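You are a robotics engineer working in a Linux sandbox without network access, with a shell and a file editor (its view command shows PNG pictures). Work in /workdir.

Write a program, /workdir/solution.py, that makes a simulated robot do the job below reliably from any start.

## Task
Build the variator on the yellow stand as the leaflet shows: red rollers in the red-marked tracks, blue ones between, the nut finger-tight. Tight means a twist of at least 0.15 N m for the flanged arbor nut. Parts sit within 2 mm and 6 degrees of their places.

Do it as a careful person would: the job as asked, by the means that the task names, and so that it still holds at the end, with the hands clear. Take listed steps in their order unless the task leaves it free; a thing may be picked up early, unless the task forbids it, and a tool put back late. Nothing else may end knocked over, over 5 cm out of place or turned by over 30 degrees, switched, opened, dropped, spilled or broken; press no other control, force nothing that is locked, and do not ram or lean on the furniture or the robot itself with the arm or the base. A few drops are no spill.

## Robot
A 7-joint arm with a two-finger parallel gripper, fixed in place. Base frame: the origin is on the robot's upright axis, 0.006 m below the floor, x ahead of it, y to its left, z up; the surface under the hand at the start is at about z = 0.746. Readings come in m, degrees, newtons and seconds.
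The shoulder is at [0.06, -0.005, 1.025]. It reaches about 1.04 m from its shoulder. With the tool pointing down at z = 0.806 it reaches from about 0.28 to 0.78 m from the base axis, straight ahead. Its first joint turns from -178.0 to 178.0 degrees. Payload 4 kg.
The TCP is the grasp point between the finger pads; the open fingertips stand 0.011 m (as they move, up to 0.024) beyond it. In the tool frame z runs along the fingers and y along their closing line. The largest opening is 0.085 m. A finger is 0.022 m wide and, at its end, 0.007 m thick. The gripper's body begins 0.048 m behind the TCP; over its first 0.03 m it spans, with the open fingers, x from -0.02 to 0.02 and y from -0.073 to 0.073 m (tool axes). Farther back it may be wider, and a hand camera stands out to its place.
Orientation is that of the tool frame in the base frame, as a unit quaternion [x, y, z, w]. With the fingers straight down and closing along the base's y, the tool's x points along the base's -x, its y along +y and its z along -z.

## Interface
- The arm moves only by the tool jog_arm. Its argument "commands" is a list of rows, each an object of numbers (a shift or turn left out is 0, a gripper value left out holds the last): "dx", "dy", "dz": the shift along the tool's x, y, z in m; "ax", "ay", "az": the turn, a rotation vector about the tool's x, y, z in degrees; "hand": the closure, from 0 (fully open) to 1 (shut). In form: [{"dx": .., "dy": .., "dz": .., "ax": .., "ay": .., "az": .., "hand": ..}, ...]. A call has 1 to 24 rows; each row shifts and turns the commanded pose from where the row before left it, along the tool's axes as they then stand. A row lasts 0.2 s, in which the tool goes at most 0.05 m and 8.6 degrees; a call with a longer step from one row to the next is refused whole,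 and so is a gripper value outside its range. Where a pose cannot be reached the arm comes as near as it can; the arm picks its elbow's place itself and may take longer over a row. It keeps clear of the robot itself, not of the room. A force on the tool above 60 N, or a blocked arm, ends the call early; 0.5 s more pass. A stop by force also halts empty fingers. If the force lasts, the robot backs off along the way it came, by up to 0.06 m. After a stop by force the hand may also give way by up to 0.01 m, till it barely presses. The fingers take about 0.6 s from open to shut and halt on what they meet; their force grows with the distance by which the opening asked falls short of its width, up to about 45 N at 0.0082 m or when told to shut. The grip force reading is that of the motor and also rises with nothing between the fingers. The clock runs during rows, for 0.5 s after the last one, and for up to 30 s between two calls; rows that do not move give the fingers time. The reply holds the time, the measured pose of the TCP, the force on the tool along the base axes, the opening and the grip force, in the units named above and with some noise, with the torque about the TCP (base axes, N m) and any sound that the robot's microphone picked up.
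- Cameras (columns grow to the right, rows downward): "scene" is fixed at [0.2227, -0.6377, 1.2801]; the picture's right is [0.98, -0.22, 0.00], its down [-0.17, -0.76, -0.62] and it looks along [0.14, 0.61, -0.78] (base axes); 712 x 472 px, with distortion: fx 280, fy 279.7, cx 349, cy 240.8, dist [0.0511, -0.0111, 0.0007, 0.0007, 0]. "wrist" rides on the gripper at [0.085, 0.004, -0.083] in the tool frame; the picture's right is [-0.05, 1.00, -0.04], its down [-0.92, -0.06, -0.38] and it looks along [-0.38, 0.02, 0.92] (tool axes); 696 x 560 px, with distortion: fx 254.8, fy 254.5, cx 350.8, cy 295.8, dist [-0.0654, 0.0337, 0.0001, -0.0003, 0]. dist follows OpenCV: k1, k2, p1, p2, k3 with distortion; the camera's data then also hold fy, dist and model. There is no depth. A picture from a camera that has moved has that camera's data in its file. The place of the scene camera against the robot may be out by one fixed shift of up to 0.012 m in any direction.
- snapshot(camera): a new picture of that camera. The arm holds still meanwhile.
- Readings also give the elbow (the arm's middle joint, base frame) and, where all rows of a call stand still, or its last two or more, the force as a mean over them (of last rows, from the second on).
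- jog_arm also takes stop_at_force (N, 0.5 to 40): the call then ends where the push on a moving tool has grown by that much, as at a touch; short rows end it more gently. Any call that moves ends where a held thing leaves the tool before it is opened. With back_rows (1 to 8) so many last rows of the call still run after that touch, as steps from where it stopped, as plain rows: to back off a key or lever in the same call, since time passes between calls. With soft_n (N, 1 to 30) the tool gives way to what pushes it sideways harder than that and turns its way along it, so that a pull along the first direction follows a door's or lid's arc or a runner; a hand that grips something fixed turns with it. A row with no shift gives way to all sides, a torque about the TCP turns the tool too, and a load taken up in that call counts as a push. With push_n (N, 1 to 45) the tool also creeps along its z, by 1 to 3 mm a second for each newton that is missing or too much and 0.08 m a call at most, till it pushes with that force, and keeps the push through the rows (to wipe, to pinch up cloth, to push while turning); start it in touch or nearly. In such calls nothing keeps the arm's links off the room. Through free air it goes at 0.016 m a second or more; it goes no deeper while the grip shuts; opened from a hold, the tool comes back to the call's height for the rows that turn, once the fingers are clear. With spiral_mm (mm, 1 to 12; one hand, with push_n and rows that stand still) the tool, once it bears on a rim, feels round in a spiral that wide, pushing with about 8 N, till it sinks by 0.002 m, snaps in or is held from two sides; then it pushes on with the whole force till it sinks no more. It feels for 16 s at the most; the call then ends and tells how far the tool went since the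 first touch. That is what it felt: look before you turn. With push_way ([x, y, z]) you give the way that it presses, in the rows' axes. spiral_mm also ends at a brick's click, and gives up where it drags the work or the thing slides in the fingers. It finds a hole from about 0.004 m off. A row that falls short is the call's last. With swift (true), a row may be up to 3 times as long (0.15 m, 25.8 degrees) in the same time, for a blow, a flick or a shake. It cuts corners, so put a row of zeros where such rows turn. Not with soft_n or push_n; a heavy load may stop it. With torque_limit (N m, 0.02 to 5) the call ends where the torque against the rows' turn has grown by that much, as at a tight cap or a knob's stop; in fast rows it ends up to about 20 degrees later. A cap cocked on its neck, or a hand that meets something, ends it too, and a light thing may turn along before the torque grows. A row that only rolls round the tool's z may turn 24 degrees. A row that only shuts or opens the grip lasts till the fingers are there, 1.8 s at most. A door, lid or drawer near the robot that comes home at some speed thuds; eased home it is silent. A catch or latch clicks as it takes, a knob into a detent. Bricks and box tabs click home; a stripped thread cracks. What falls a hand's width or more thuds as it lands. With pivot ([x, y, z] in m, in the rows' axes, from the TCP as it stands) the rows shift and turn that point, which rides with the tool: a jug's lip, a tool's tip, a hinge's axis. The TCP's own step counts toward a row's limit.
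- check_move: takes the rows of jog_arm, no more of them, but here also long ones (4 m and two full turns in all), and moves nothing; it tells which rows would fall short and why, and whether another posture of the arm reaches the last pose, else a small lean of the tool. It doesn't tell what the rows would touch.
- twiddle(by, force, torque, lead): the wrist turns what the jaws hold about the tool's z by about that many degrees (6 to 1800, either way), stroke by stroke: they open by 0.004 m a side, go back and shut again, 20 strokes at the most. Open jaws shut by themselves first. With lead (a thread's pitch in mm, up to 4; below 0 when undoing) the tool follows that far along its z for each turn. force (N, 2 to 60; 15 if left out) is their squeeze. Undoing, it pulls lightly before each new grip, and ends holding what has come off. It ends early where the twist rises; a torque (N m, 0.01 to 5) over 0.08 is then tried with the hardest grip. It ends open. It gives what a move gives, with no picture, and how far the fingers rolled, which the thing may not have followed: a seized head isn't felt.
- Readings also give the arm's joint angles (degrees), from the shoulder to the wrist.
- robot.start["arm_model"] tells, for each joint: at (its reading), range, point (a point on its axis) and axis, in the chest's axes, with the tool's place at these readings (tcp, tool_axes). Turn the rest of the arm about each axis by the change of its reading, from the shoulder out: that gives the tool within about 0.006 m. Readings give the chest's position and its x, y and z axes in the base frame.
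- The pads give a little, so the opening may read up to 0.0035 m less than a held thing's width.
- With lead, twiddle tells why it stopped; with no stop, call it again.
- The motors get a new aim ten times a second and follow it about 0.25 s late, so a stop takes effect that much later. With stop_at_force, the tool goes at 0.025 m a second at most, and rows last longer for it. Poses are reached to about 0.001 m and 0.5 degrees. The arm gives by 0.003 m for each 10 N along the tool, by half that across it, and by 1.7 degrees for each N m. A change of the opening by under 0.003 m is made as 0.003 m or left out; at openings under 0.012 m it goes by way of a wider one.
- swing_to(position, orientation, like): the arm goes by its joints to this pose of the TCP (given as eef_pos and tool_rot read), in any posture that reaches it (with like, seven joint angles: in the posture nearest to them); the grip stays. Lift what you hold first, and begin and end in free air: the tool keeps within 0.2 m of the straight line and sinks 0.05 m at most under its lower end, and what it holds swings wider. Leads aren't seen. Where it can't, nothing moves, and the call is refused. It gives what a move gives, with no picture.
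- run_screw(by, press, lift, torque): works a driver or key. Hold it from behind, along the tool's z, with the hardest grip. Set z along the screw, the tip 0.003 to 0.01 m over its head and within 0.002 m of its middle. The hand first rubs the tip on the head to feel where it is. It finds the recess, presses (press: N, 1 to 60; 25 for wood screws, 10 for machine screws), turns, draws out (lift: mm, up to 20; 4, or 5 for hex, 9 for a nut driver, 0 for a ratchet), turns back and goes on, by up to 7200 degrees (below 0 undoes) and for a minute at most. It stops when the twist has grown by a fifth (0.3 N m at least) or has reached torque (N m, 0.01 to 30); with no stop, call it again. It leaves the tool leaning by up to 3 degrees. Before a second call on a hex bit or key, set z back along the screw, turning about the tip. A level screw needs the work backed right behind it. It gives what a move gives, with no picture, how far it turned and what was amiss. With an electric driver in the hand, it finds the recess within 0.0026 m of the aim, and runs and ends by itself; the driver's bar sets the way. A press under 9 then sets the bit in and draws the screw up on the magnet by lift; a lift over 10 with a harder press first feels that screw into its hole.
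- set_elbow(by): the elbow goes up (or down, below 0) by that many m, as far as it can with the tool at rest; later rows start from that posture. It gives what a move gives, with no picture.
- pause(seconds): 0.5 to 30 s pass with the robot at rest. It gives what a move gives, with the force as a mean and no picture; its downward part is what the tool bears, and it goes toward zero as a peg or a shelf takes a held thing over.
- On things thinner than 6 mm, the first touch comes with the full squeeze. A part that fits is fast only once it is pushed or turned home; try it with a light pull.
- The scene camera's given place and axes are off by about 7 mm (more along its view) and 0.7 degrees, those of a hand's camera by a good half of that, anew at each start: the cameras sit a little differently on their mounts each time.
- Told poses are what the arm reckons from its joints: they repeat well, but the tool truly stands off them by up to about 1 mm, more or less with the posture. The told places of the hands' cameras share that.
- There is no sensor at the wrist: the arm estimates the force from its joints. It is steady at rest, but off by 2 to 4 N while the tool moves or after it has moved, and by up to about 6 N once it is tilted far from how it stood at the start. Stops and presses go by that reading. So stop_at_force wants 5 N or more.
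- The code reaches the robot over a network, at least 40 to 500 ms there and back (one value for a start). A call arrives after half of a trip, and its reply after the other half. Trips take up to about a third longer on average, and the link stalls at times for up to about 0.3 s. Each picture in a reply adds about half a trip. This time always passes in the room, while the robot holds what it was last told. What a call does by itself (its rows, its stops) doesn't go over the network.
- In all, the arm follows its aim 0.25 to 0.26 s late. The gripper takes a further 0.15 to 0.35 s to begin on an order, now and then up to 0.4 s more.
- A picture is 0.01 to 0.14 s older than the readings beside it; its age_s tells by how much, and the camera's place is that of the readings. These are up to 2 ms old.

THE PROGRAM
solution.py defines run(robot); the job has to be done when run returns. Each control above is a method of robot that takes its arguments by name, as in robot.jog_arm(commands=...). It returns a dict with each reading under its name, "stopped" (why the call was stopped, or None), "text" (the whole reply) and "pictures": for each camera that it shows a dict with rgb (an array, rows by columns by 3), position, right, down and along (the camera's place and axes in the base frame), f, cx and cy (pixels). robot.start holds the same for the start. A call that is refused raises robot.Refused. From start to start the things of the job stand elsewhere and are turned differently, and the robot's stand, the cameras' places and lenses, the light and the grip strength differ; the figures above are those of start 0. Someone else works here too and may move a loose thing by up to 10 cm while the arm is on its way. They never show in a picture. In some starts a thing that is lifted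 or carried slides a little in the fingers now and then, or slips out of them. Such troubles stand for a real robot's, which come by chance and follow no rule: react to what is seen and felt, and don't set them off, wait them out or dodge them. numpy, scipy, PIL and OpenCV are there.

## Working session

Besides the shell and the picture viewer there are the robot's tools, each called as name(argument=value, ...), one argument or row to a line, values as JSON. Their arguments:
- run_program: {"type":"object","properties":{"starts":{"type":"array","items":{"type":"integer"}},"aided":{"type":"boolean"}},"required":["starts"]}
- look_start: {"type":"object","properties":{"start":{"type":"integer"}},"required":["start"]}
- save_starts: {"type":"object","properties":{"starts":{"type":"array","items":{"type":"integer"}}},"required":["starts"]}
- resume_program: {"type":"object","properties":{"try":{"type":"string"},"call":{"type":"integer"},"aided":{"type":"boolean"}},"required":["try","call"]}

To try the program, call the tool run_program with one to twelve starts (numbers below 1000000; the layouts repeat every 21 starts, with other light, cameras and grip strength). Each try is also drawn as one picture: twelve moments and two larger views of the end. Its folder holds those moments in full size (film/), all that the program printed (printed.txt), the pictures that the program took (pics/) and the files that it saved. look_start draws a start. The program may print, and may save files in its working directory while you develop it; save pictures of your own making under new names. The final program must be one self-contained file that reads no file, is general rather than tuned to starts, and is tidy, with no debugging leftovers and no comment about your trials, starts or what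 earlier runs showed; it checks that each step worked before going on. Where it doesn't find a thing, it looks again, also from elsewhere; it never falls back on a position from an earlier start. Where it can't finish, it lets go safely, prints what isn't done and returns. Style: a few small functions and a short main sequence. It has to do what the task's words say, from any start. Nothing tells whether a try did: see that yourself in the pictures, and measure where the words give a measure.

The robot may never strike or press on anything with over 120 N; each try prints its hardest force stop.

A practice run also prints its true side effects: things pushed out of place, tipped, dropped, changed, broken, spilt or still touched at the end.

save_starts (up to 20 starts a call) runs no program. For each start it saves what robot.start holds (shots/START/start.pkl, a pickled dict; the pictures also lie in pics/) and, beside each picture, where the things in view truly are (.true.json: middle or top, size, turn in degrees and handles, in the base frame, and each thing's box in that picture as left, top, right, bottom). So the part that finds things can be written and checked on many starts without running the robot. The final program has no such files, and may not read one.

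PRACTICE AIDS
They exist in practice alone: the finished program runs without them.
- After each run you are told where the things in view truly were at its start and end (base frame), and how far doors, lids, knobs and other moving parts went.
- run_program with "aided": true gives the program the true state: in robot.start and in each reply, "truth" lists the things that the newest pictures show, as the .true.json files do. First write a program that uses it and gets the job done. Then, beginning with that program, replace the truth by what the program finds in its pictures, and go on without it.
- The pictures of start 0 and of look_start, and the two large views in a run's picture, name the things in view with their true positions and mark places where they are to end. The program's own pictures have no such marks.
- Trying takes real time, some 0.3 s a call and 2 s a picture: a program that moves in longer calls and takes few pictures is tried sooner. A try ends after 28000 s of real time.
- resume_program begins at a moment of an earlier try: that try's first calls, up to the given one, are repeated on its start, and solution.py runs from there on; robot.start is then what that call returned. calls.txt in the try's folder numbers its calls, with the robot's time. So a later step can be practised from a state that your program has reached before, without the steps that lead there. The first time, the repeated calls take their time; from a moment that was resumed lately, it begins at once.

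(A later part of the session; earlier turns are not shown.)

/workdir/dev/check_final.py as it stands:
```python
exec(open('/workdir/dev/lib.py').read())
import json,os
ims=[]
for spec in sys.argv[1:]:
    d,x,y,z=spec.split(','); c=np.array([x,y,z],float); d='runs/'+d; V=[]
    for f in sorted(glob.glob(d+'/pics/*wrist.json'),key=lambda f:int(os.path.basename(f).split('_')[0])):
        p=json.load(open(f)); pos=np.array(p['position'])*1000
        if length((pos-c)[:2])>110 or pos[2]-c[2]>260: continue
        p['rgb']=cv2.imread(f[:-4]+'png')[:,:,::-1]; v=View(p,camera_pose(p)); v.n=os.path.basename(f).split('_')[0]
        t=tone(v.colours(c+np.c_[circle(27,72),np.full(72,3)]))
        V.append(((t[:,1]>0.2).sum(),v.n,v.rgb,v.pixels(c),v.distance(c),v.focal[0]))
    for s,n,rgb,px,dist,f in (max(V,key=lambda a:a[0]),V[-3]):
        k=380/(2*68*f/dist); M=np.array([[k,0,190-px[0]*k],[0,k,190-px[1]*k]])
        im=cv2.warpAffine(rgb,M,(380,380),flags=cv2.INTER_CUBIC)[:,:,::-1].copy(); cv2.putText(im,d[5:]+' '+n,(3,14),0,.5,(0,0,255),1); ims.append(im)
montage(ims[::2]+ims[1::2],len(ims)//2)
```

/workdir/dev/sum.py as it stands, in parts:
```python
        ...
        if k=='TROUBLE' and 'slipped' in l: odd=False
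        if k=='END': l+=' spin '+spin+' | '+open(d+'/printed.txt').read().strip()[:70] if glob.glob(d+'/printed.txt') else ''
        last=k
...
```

View /workdir/tmp/a.png

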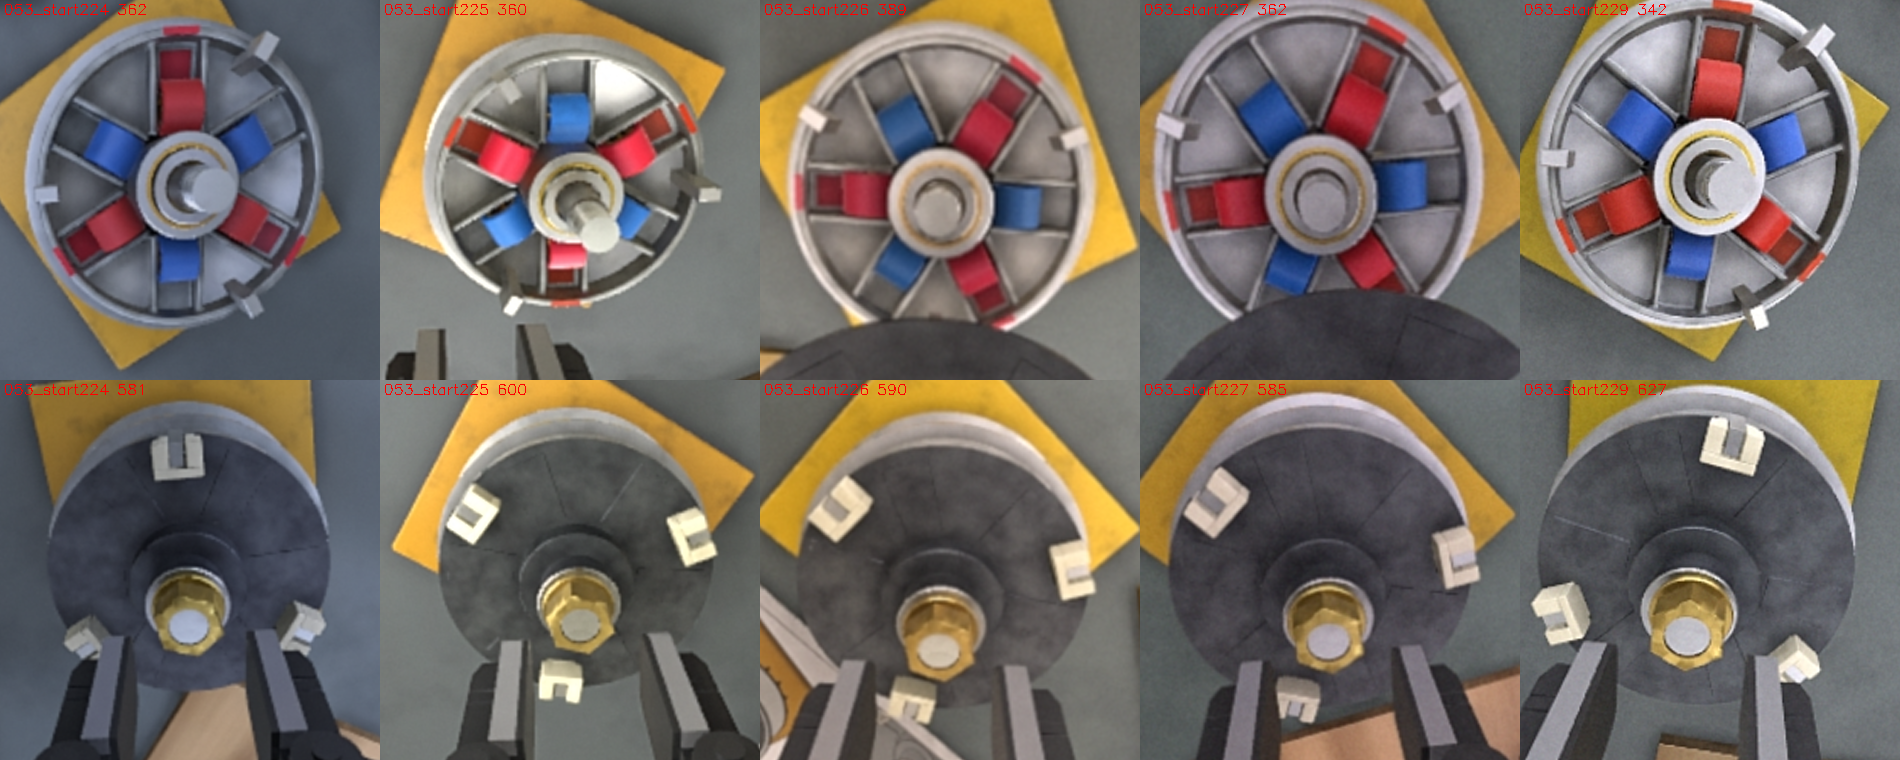

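save_starts(
  starts=[229],
)

```text
shots/229: start.pkl, pics/000_scene.true.json, pics/000_wrist.true.json
```

```bash
cd /workdir; cmp solution.py tmp/final_052.py && echo same; ls runs | tail -3; free -m | head -2
```

```text
same
053_start226
053_start227
053_start229
               total        used        free      shared  buff/cache   available
Mem:            3984         374        3428          13         453        3610
```

run_program(
  starts=[230,243,240,237,238],
)

```text
start 230: the program ran to its end; ended at 1237 s after 585 calls; force stops 0; side effects: none; picture: runs/055_start230/film.png
truly, at the start (base frame, m): finned drive face middle [0.625, -0.31, 0.757], turned 0.0 degrees; brass shim middle [0.158, -0.542, 0.753], turned -150.0 degrees; long sliding boss middle [0.445, -0.296, 0.762], turned 49.0 degrees; movable drive face middle [0.506, -0.362, 0.762], turned 125.0 degrees; red weight roller middle [0.232, -0.705, 0.752], turned 13.0 degrees; blue weight roller middle [0.137, -0.732, 0.752], turned 19.0 degrees; red weight roller middle [0.2, -0.629, 0.752], turned -166.0 degrees; blue weight roller middle [0.08, -0.651, 0.752], turned 10.0 degrees; red weight roller middle [0.182, -0.713, 0.752], turned -146.0 degrees; blue weight roller middle [0.116, -0.684, 0.752], turned -156.0 degrees; notched ramp plate middle [0.567, -0.192, 0.759], turned 101.0 degrees; slide guide middle [0.189, -0.569, 0.75], turned -179.0 degrees; slide guide middle [0.158, -0.644, 0.75], turned 126.0 degrees; slide guide middle [0.129, -0.649, 0.75], turned -62.0 degrees; short spacer collar middle [0.061, -0.526, 0.741], turned -38.0 degrees; arbor washer middle [0.037, -0.594, 0.753], turned 31.0 degrees
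truly, at the end (base frame, m): finned drive face middle [0.325, -0.432, 0.771], turned -25.0 degrees; movable drive face middle [0.324, -0.431, 0.804], turned 80.0 degrees; notched ramp plate middle [0.325, -0.431, 0.819], turned 80.0 degrees; slide guide middle [0.284, -0.446, 0.818], turned -160.0 degrees; slide guide middle [0.332, -0.389, 0.818], turned 80.0 degrees; slide guide middle [0.357, -0.459, 0.818], turned -40.0 degrees; short spacer collar middle [0.325, -0.432, 0.831], turned -69.0 degrees; arbor washer middle [0.325, -0.432, 0.837], turned 69.0 degrees; flanged arbor nut middle [0.325, -0.431, 0.844], turned -25.0 degrees; variator arbor middle [0.325, -0.431, 0.792], turned -156.0 degrees; variator leaflet middle [0.513, -0.68, 0.868], turned -138.0 degrees; pulley board middle [0.54, -0.277, 0.749], turned -156.0 degrees; roller board middle [0.123, -0.644, 0.745], turned -156.0 degrees
The red roller is not in yet: it is not where it was seen.
The slide guide is not in yet: it cannot be built in as it is held.
The variator is built and its nut is tight.

start 243: the program ran to its end; ended at 1195 s after 545 calls; force stops 0; side effects: none; picture: runs/055_start243/film.png
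truly, at the start (base frame, m): finned drive face middle [0.738, -0.315, 0.764], turned 116.0 degrees; brass shim middle [0.251, -0.525, 0.759], turned -140.0 degrees; long sliding boss middle [0.554, -0.347, 0.769], turned 47.0 degrees; movable drive face middle [0.633, -0.402, 0.769], turned -64.0 degrees; red weight roller middle [0.353, -0.673, 0.758], turned 143.0 degrees; blue weight roller middle [0.184, -0.663, 0.758], turned 84.0 degrees; red weight roller middle [0.191, -0.618, 0.758], turned 113.0 degrees; blue weight roller middle [0.316, -0.681, 0.758], turned -120.0 degrees; red weight roller middle [0.269, -0.564, 0.758], turned -77.0 degrees; blue weight roller middle [0.234, -0.671, 0.758], turned 119.0 degrees; notched ramp plate middle [0.645, -0.214, 0.765], turned 87.0 degrees; slide guide middle [0.33, -0.588, 0.756], turned 62.0 degrees; slide guide middle [0.267, -0.657, 0.756], turned 23.0 degrees; slide guide middle [0.304, -0.729, 0.756], turned 150.0 degrees; short spacer collar middle [0.167, -0.572, 0.755], turned -159.0 degrees; arbor washer middle [0.145, -0.614, 0.759], turned 45.0 degrees
truly, at the end (base frame, m): movable drive face middle [0.452, -0.547, 0.813], turned -19.0 degrees; notched ramp plate middle [0.452, -0.548, 0.828], turned 101.0 degrees; slide guide middle [0.443, -0.503, 0.827], turned 101.0 degrees; slide guide middle [0.418, -0.577, 0.827], turned -141.0 degrees; slide guide middle [0.494, -0.561, 0.827], turned -18.0 degrees; short spacer collar middle [0.452, -0.548, 0.841], turned -136.0 degrees; arbor washer middle [0.452, -0.548, 0.848], turned 70.0 degrees; flanged arbor nut middle [0.452, -0.548, 0.855], turned -72.0 degrees; variator arbor middle [0.452, -0.548, 0.8], turned -140.0 degrees; pulley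 board middle [0.642, -0.306, 0.755], turned -140.0 degrees; variator leaflet middle [0.579, -0.781, 0.873], turned -130.0 degrees; roller board middle [0.249, -0.641, 0.751], turned -140.0 degrees
The slide guide is not in yet: it cannot be built in as it is held.
The variator is built and its nut is tight.

start 240: the program ran to its end; ended at 981 s after 534 calls; force stops 0; side effects: none; picture: runs/055_start240/film.png
truly, at the start (base frame, m): finned drive face middle [0.755, -0.1, 0.763], turned -64.0 degrees; brass shim middle [0.359, -0.41, 0.758], turned -138.0 degrees; long sliding boss middle [0.574, -0.131, 0.768], turned -4.0 degrees; movable drive face middle [0.664, -0.198, 0.768], turned 62.0 degrees; red weight roller middle [0.303, -0.439, 0.757], turned 95.0 degrees; blue weight roller middle [0.428, -0.575, 0.757], turned -115.0 degrees; red weight roller middle [0.454, -0.546, 0.757], turned 88.0 degrees; blue weight roller middle [0.457, -0.476, 0.757], turned -124.0 degrees; red weight roller middle [0.453, -0.618, 0.757], turned 76.0 degrees; blue weight roller middle [0.377, -0.531, 0.757], turned -114.0 degrees; notched ramp plate middle [0.652, -0.012, 0.765], turned -129.0 degrees; slide guide middle [0.467, -0.513, 0.755], turned -123.0 degrees; slide guide middle [0.406, -0.513, 0.755], turned -80.0 degrees; slide guide middle [0.344, -0.381, 0.755], turned 47.0 degrees; short spacer collar middle [0.336, -0.577, 0.754], turned 51.0 degrees; arbor washer middle [0.279, -0.52, 0.758], turned -127.0 degrees
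truly, at the end (base frame, m): finned drive face middle [0.566, -0.385, 0.776], turned -92.0 degrees; movable drive face middle [0.565, -0.386, 0.811], turned 1.0 degrees; notched ramp plate middle [0.566, -0.385, 0.827], turned -119.0 degrees; slide guide middle [0.544, -0.425, 0.826], turned -119.0 degrees; slide guide middle [0.61, -0.385, 0.826], turned 1.0 degrees; slide guide middle [0.543, -0.348, 0.826], turned 121.0 degrees; short spacer collar middle [0.566, -0.386, 0.839], turned 78.0 degrees; arbor washer middle [0.566, -0.385, 0.846], turned -100.0 degrees; flanged arbor nut middle [0.566, -0.385, 0.853], turned 90.0 degrees; variator arbor middle [0.566, -0.385, 0.799], turned -118.0 degrees; roller board middle [0.385, -0.521, 0.75], turned -126.0 degrees; variator leaflet middle [0.742, -0.513, 0.872], turned -127.0 degrees; pulley board middle [0.66, -0.103, 0.754], turned -133.0 degrees
The red roller is not in yet: it is not where it was seen.
The variator is built and its nut is tight.

start 237: the program ran to its end; ended at 1173 s after 591 calls; force stops 0; side effects: none; picture: runs/055_start237/film.png
truly, at the start (base frame, m): finned drive face middle [0.695, -0.235, 0.766], turned 87.0 degrees; brass shim middle [0.202, -0.533, 0.761], turned -129.0 degrees; long sliding boss middle [0.427, -0.203, 0.771], turned -169.0 degrees; movable drive face middle [0.456, -0.316, 0.771], turned -4.0 degrees; red weight roller middle [0.352, -0.647, 0.76], turned -105.0 degrees; blue weight roller middle [0.28, -0.597, 0.76], turned 51.0 degrees; red weight roller middle [0.132, -0.579, 0.76], turned -108.0 degrees; blue weight roller middle [0.294, -0.668, 0.76], turned -133.0 degrees; red weight roller middle [0.311, -0.763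, 0.749], turned 140.0 degrees; blue weight roller middle [0.235, -0.684, 0.76], turned -128.0 degrees; notched ramp plate middle [0.539, -0.145, 0.768], turned -9.0 degrees; slide guide middle [0.254, -0.662, 0.758], turned 33.0 degrees; slide guide middle [0.175, -0.578, 0.758], turned 55.0 degrees; slide guide middle [0.189, -0.503, 0.758], turned 13.0 degrees; short spacer collar middle [0.243, -0.735, 0.757], turned -101.0 degrees; arbor washer middle [0.118, -0.64, 0.761], turned 48.0 degrees
truly, at the end (base frame, m): finned drive face middle [0.404, -0.488, 0.78], turned 49.0 degrees; movable drive face middle [0.404, -0.487, 0.815], turned -22.0 degrees; notched ramp plate middle [0.404, -0.488, 0.83], turned -22.0 degrees; slide guide middle [0.369, -0.515, 0.829], turned -143.0 degrees; slide guide middle [0.398, -0.443, 0.829], turned 98.0 degrees; slide guide middle [0.445, -0.505, 0.829], turned -22.0 degrees; short spacer collar middle [0.404, -0.488, 0.842], turned -81.0 degrees; arbor washer middle [0.405, -0.487, 0.849], turned 77.0 degrees; flanged arbor nut middle [0.404, -0.488, 0.856], turned -109.0 degrees; variator arbor middle [0.404, -0.488, 0.802], turned -139.0 degrees; roller board middle [0.225, -0.646, 0.753], turned -128.0 degrees; pulley board middle [0.533, -0.237, 0.757], turned -142.0 degrees; variator leaflet middle [0.607, -0.659, 0.875], turned -143.0 degrees
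The finned face is not in yet: it slipped out of the fingers.
The red roller is not in yet: it cannot be built in as it is held.
The blue roller is not in yet: it is not where it was seen.
The variator is built and its nut is tight.

start 238: the program ran to its end; ended at 1160 s after 572 calls; force stops 0; side effects: none; picture: runs/055_start238/film.png
truly, at the start (base frame, m): finned drive face middle [0.677, -0.282, 0.769], turned -111.0 degrees; brass shim middle [0.166, -0.579, 0.766], turned -125.0 degrees; long sliding boss middle [0.417, -0.362, 0.775], turned -44.0 degrees; movable drive face middle [0.532, -0.399, 0.775], turned 133.0 degrees; blue weight roller middle [0.233, -0.662, 0.765], turned 46.0 degrees; blue weight roller middle [0.285, -0.692, 0.765], turned -123.0 degrees; red weight roller middle [0.191, -0.672, 0.765], turned -27.0 degrees; blue weight roller middle [0.25, -0.706, 0.765], turned -31.0 degrees; notched ramp plate middle [0.5, -0.226, 0.772], turned -164.0 degrees; slide guide middle [0.149, -0.65, 0.764], turned -29.0 degrees; slide guide middle [0.221, -0.567, 0.755], turned 137.0 degrees; short spacer collar middle [0.245, -0.615, 0.763], turned 92.0 degrees; pulley board middle [0.519, -0.311, 0.762], turned -126.0 degrees
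truly, at the end (base frame, m): finned drive face middle [0.346, -0.545, 0.784], turned 173.0 degrees; movable drive face middle [0.346, -0.546, 0.817], turned 75.0 degrees; notched ramp plate middle [0.346, -0.545, 0.831], turned -165.0 degrees; slide guide middle [0.376, -0.575, 0.83], turned -45.0 degrees; slide guide middle [0.357, -0.505, 0.83], turned 75.0 degrees; slide guide middle [0.306, -0.556, 0.83], turned -165.0 degrees; arbor washer middle [0.346, -0.546, 0.849], turned -98.0 degrees; flanged arbor nut middle [0.346, -0.545, 0.856], turned -1.0 degrees; variator arbor middle [0.346, -0.545, 0.805], turned -154.0 degrees; roller board middle [0.175, -0.687, 0.759], turned -134.0 degrees; pulley board middle [0.519, -0.311, 0.762], turned -126.0 degrees; variator leaflet middle [0.515, -0.805, 0.881], turned -127.0 degrees
The slide guide is not in yet: it cannot be built in as it is held.
The slide guide is not in yet: it is not where it was seen.
The variator is built and its nut is tight.
```

```bash
cd /workdir; cmp solution.py tmp/final_052.py && cmp solution.py runs/055_start238/solution.py && cmp solution.py runs/053_start224/solution.py && echo same; grep -nE "open\(|pickle|truth|imwrite" solution.py; python3 dev/check_final.py 055_start230,324,-431,804 055_start243,452,-547,813 055_start240,565,-386,811 055_start237,404,-487,815 055_start238,346,-546,817; grep -H "not in yet" runs/05[35]_*/printed.txt | sed 's#runs/##; s#/printed.txt##'
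```

```text
same
053_start224:The boss is not in yet: it is not where it was seen.
053_start225:The boss is not in yet: it is not where it was seen.
053_start225:The nut is not in yet: it slipped out of the fingers.
053_start227:The slide guide is not in yet: it slipped out of the fingers.
053_start229:The collar is not in yet: it does not go in.
055_start230:The red roller is not in yet: it is not where it was seen.
055_start230:The slide guide is not in yet: it cannot be built in as it is held.
055_start237:The finned face is not in yet: it slipped out of the fingers.
055_start237:The red roller is not in yet: it cannot be built in as it is held.
055_start237:The blue roller is not in yet: it is not where it was seen.
055_start238:The slide guide is not in yet: it cannot be built in as it is held.
055_start238:The slide guide is not in yet: it is not where it was seen.
055_start240:The red roller is not in yet: it is not where it was seen.
055_start243:The slide guide is not in yet: it cannot be built in as it is held.
```

View /workdir/tmp/a.png

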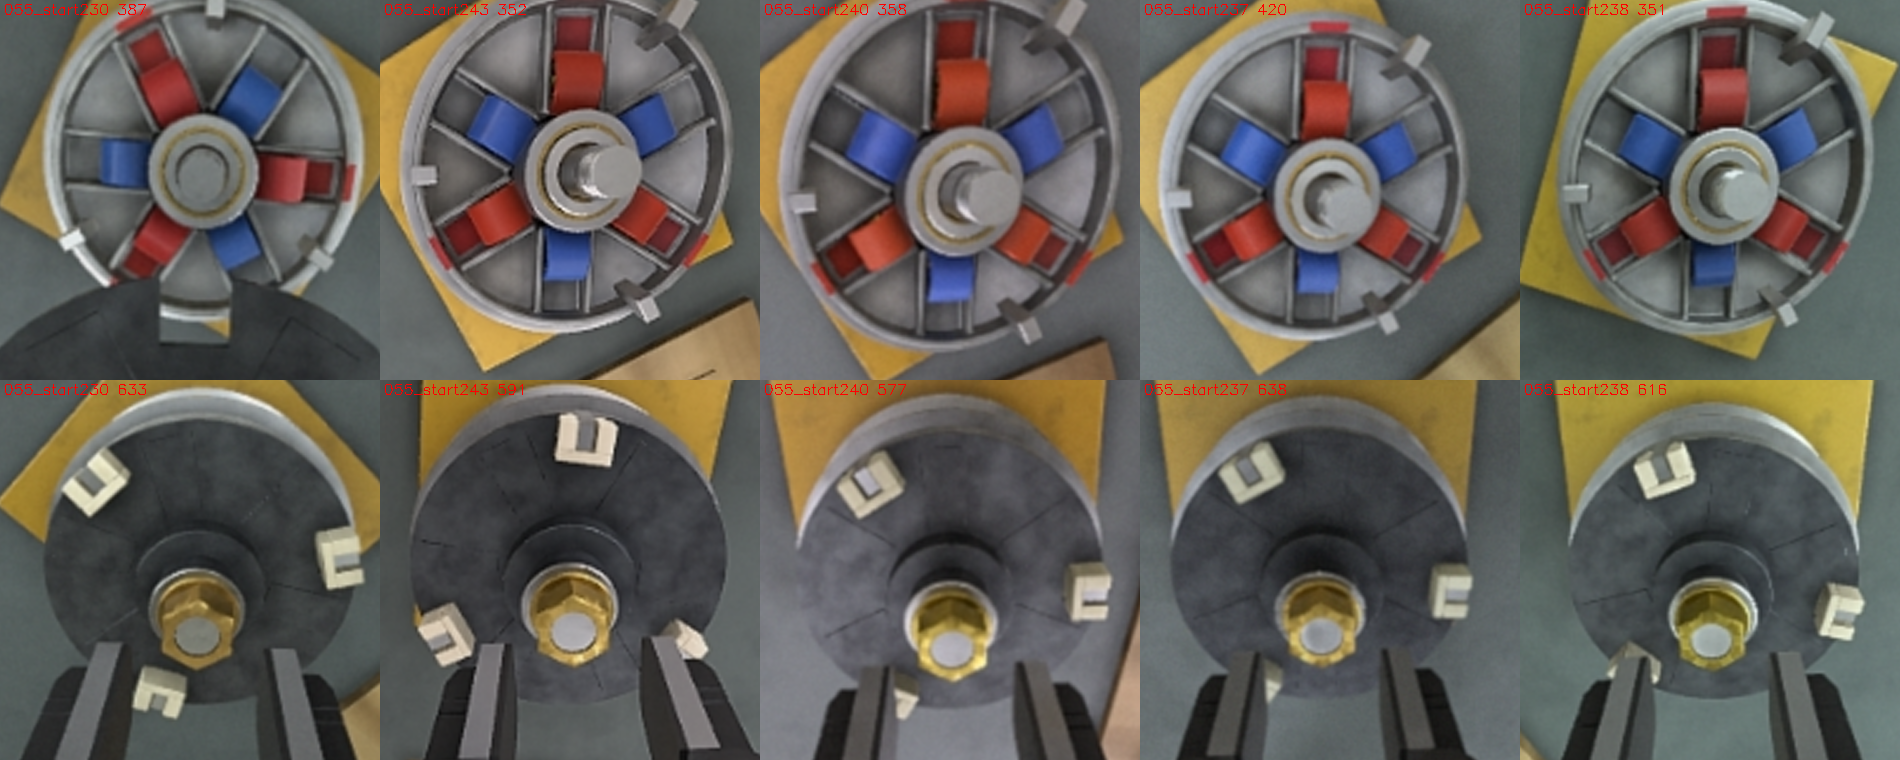

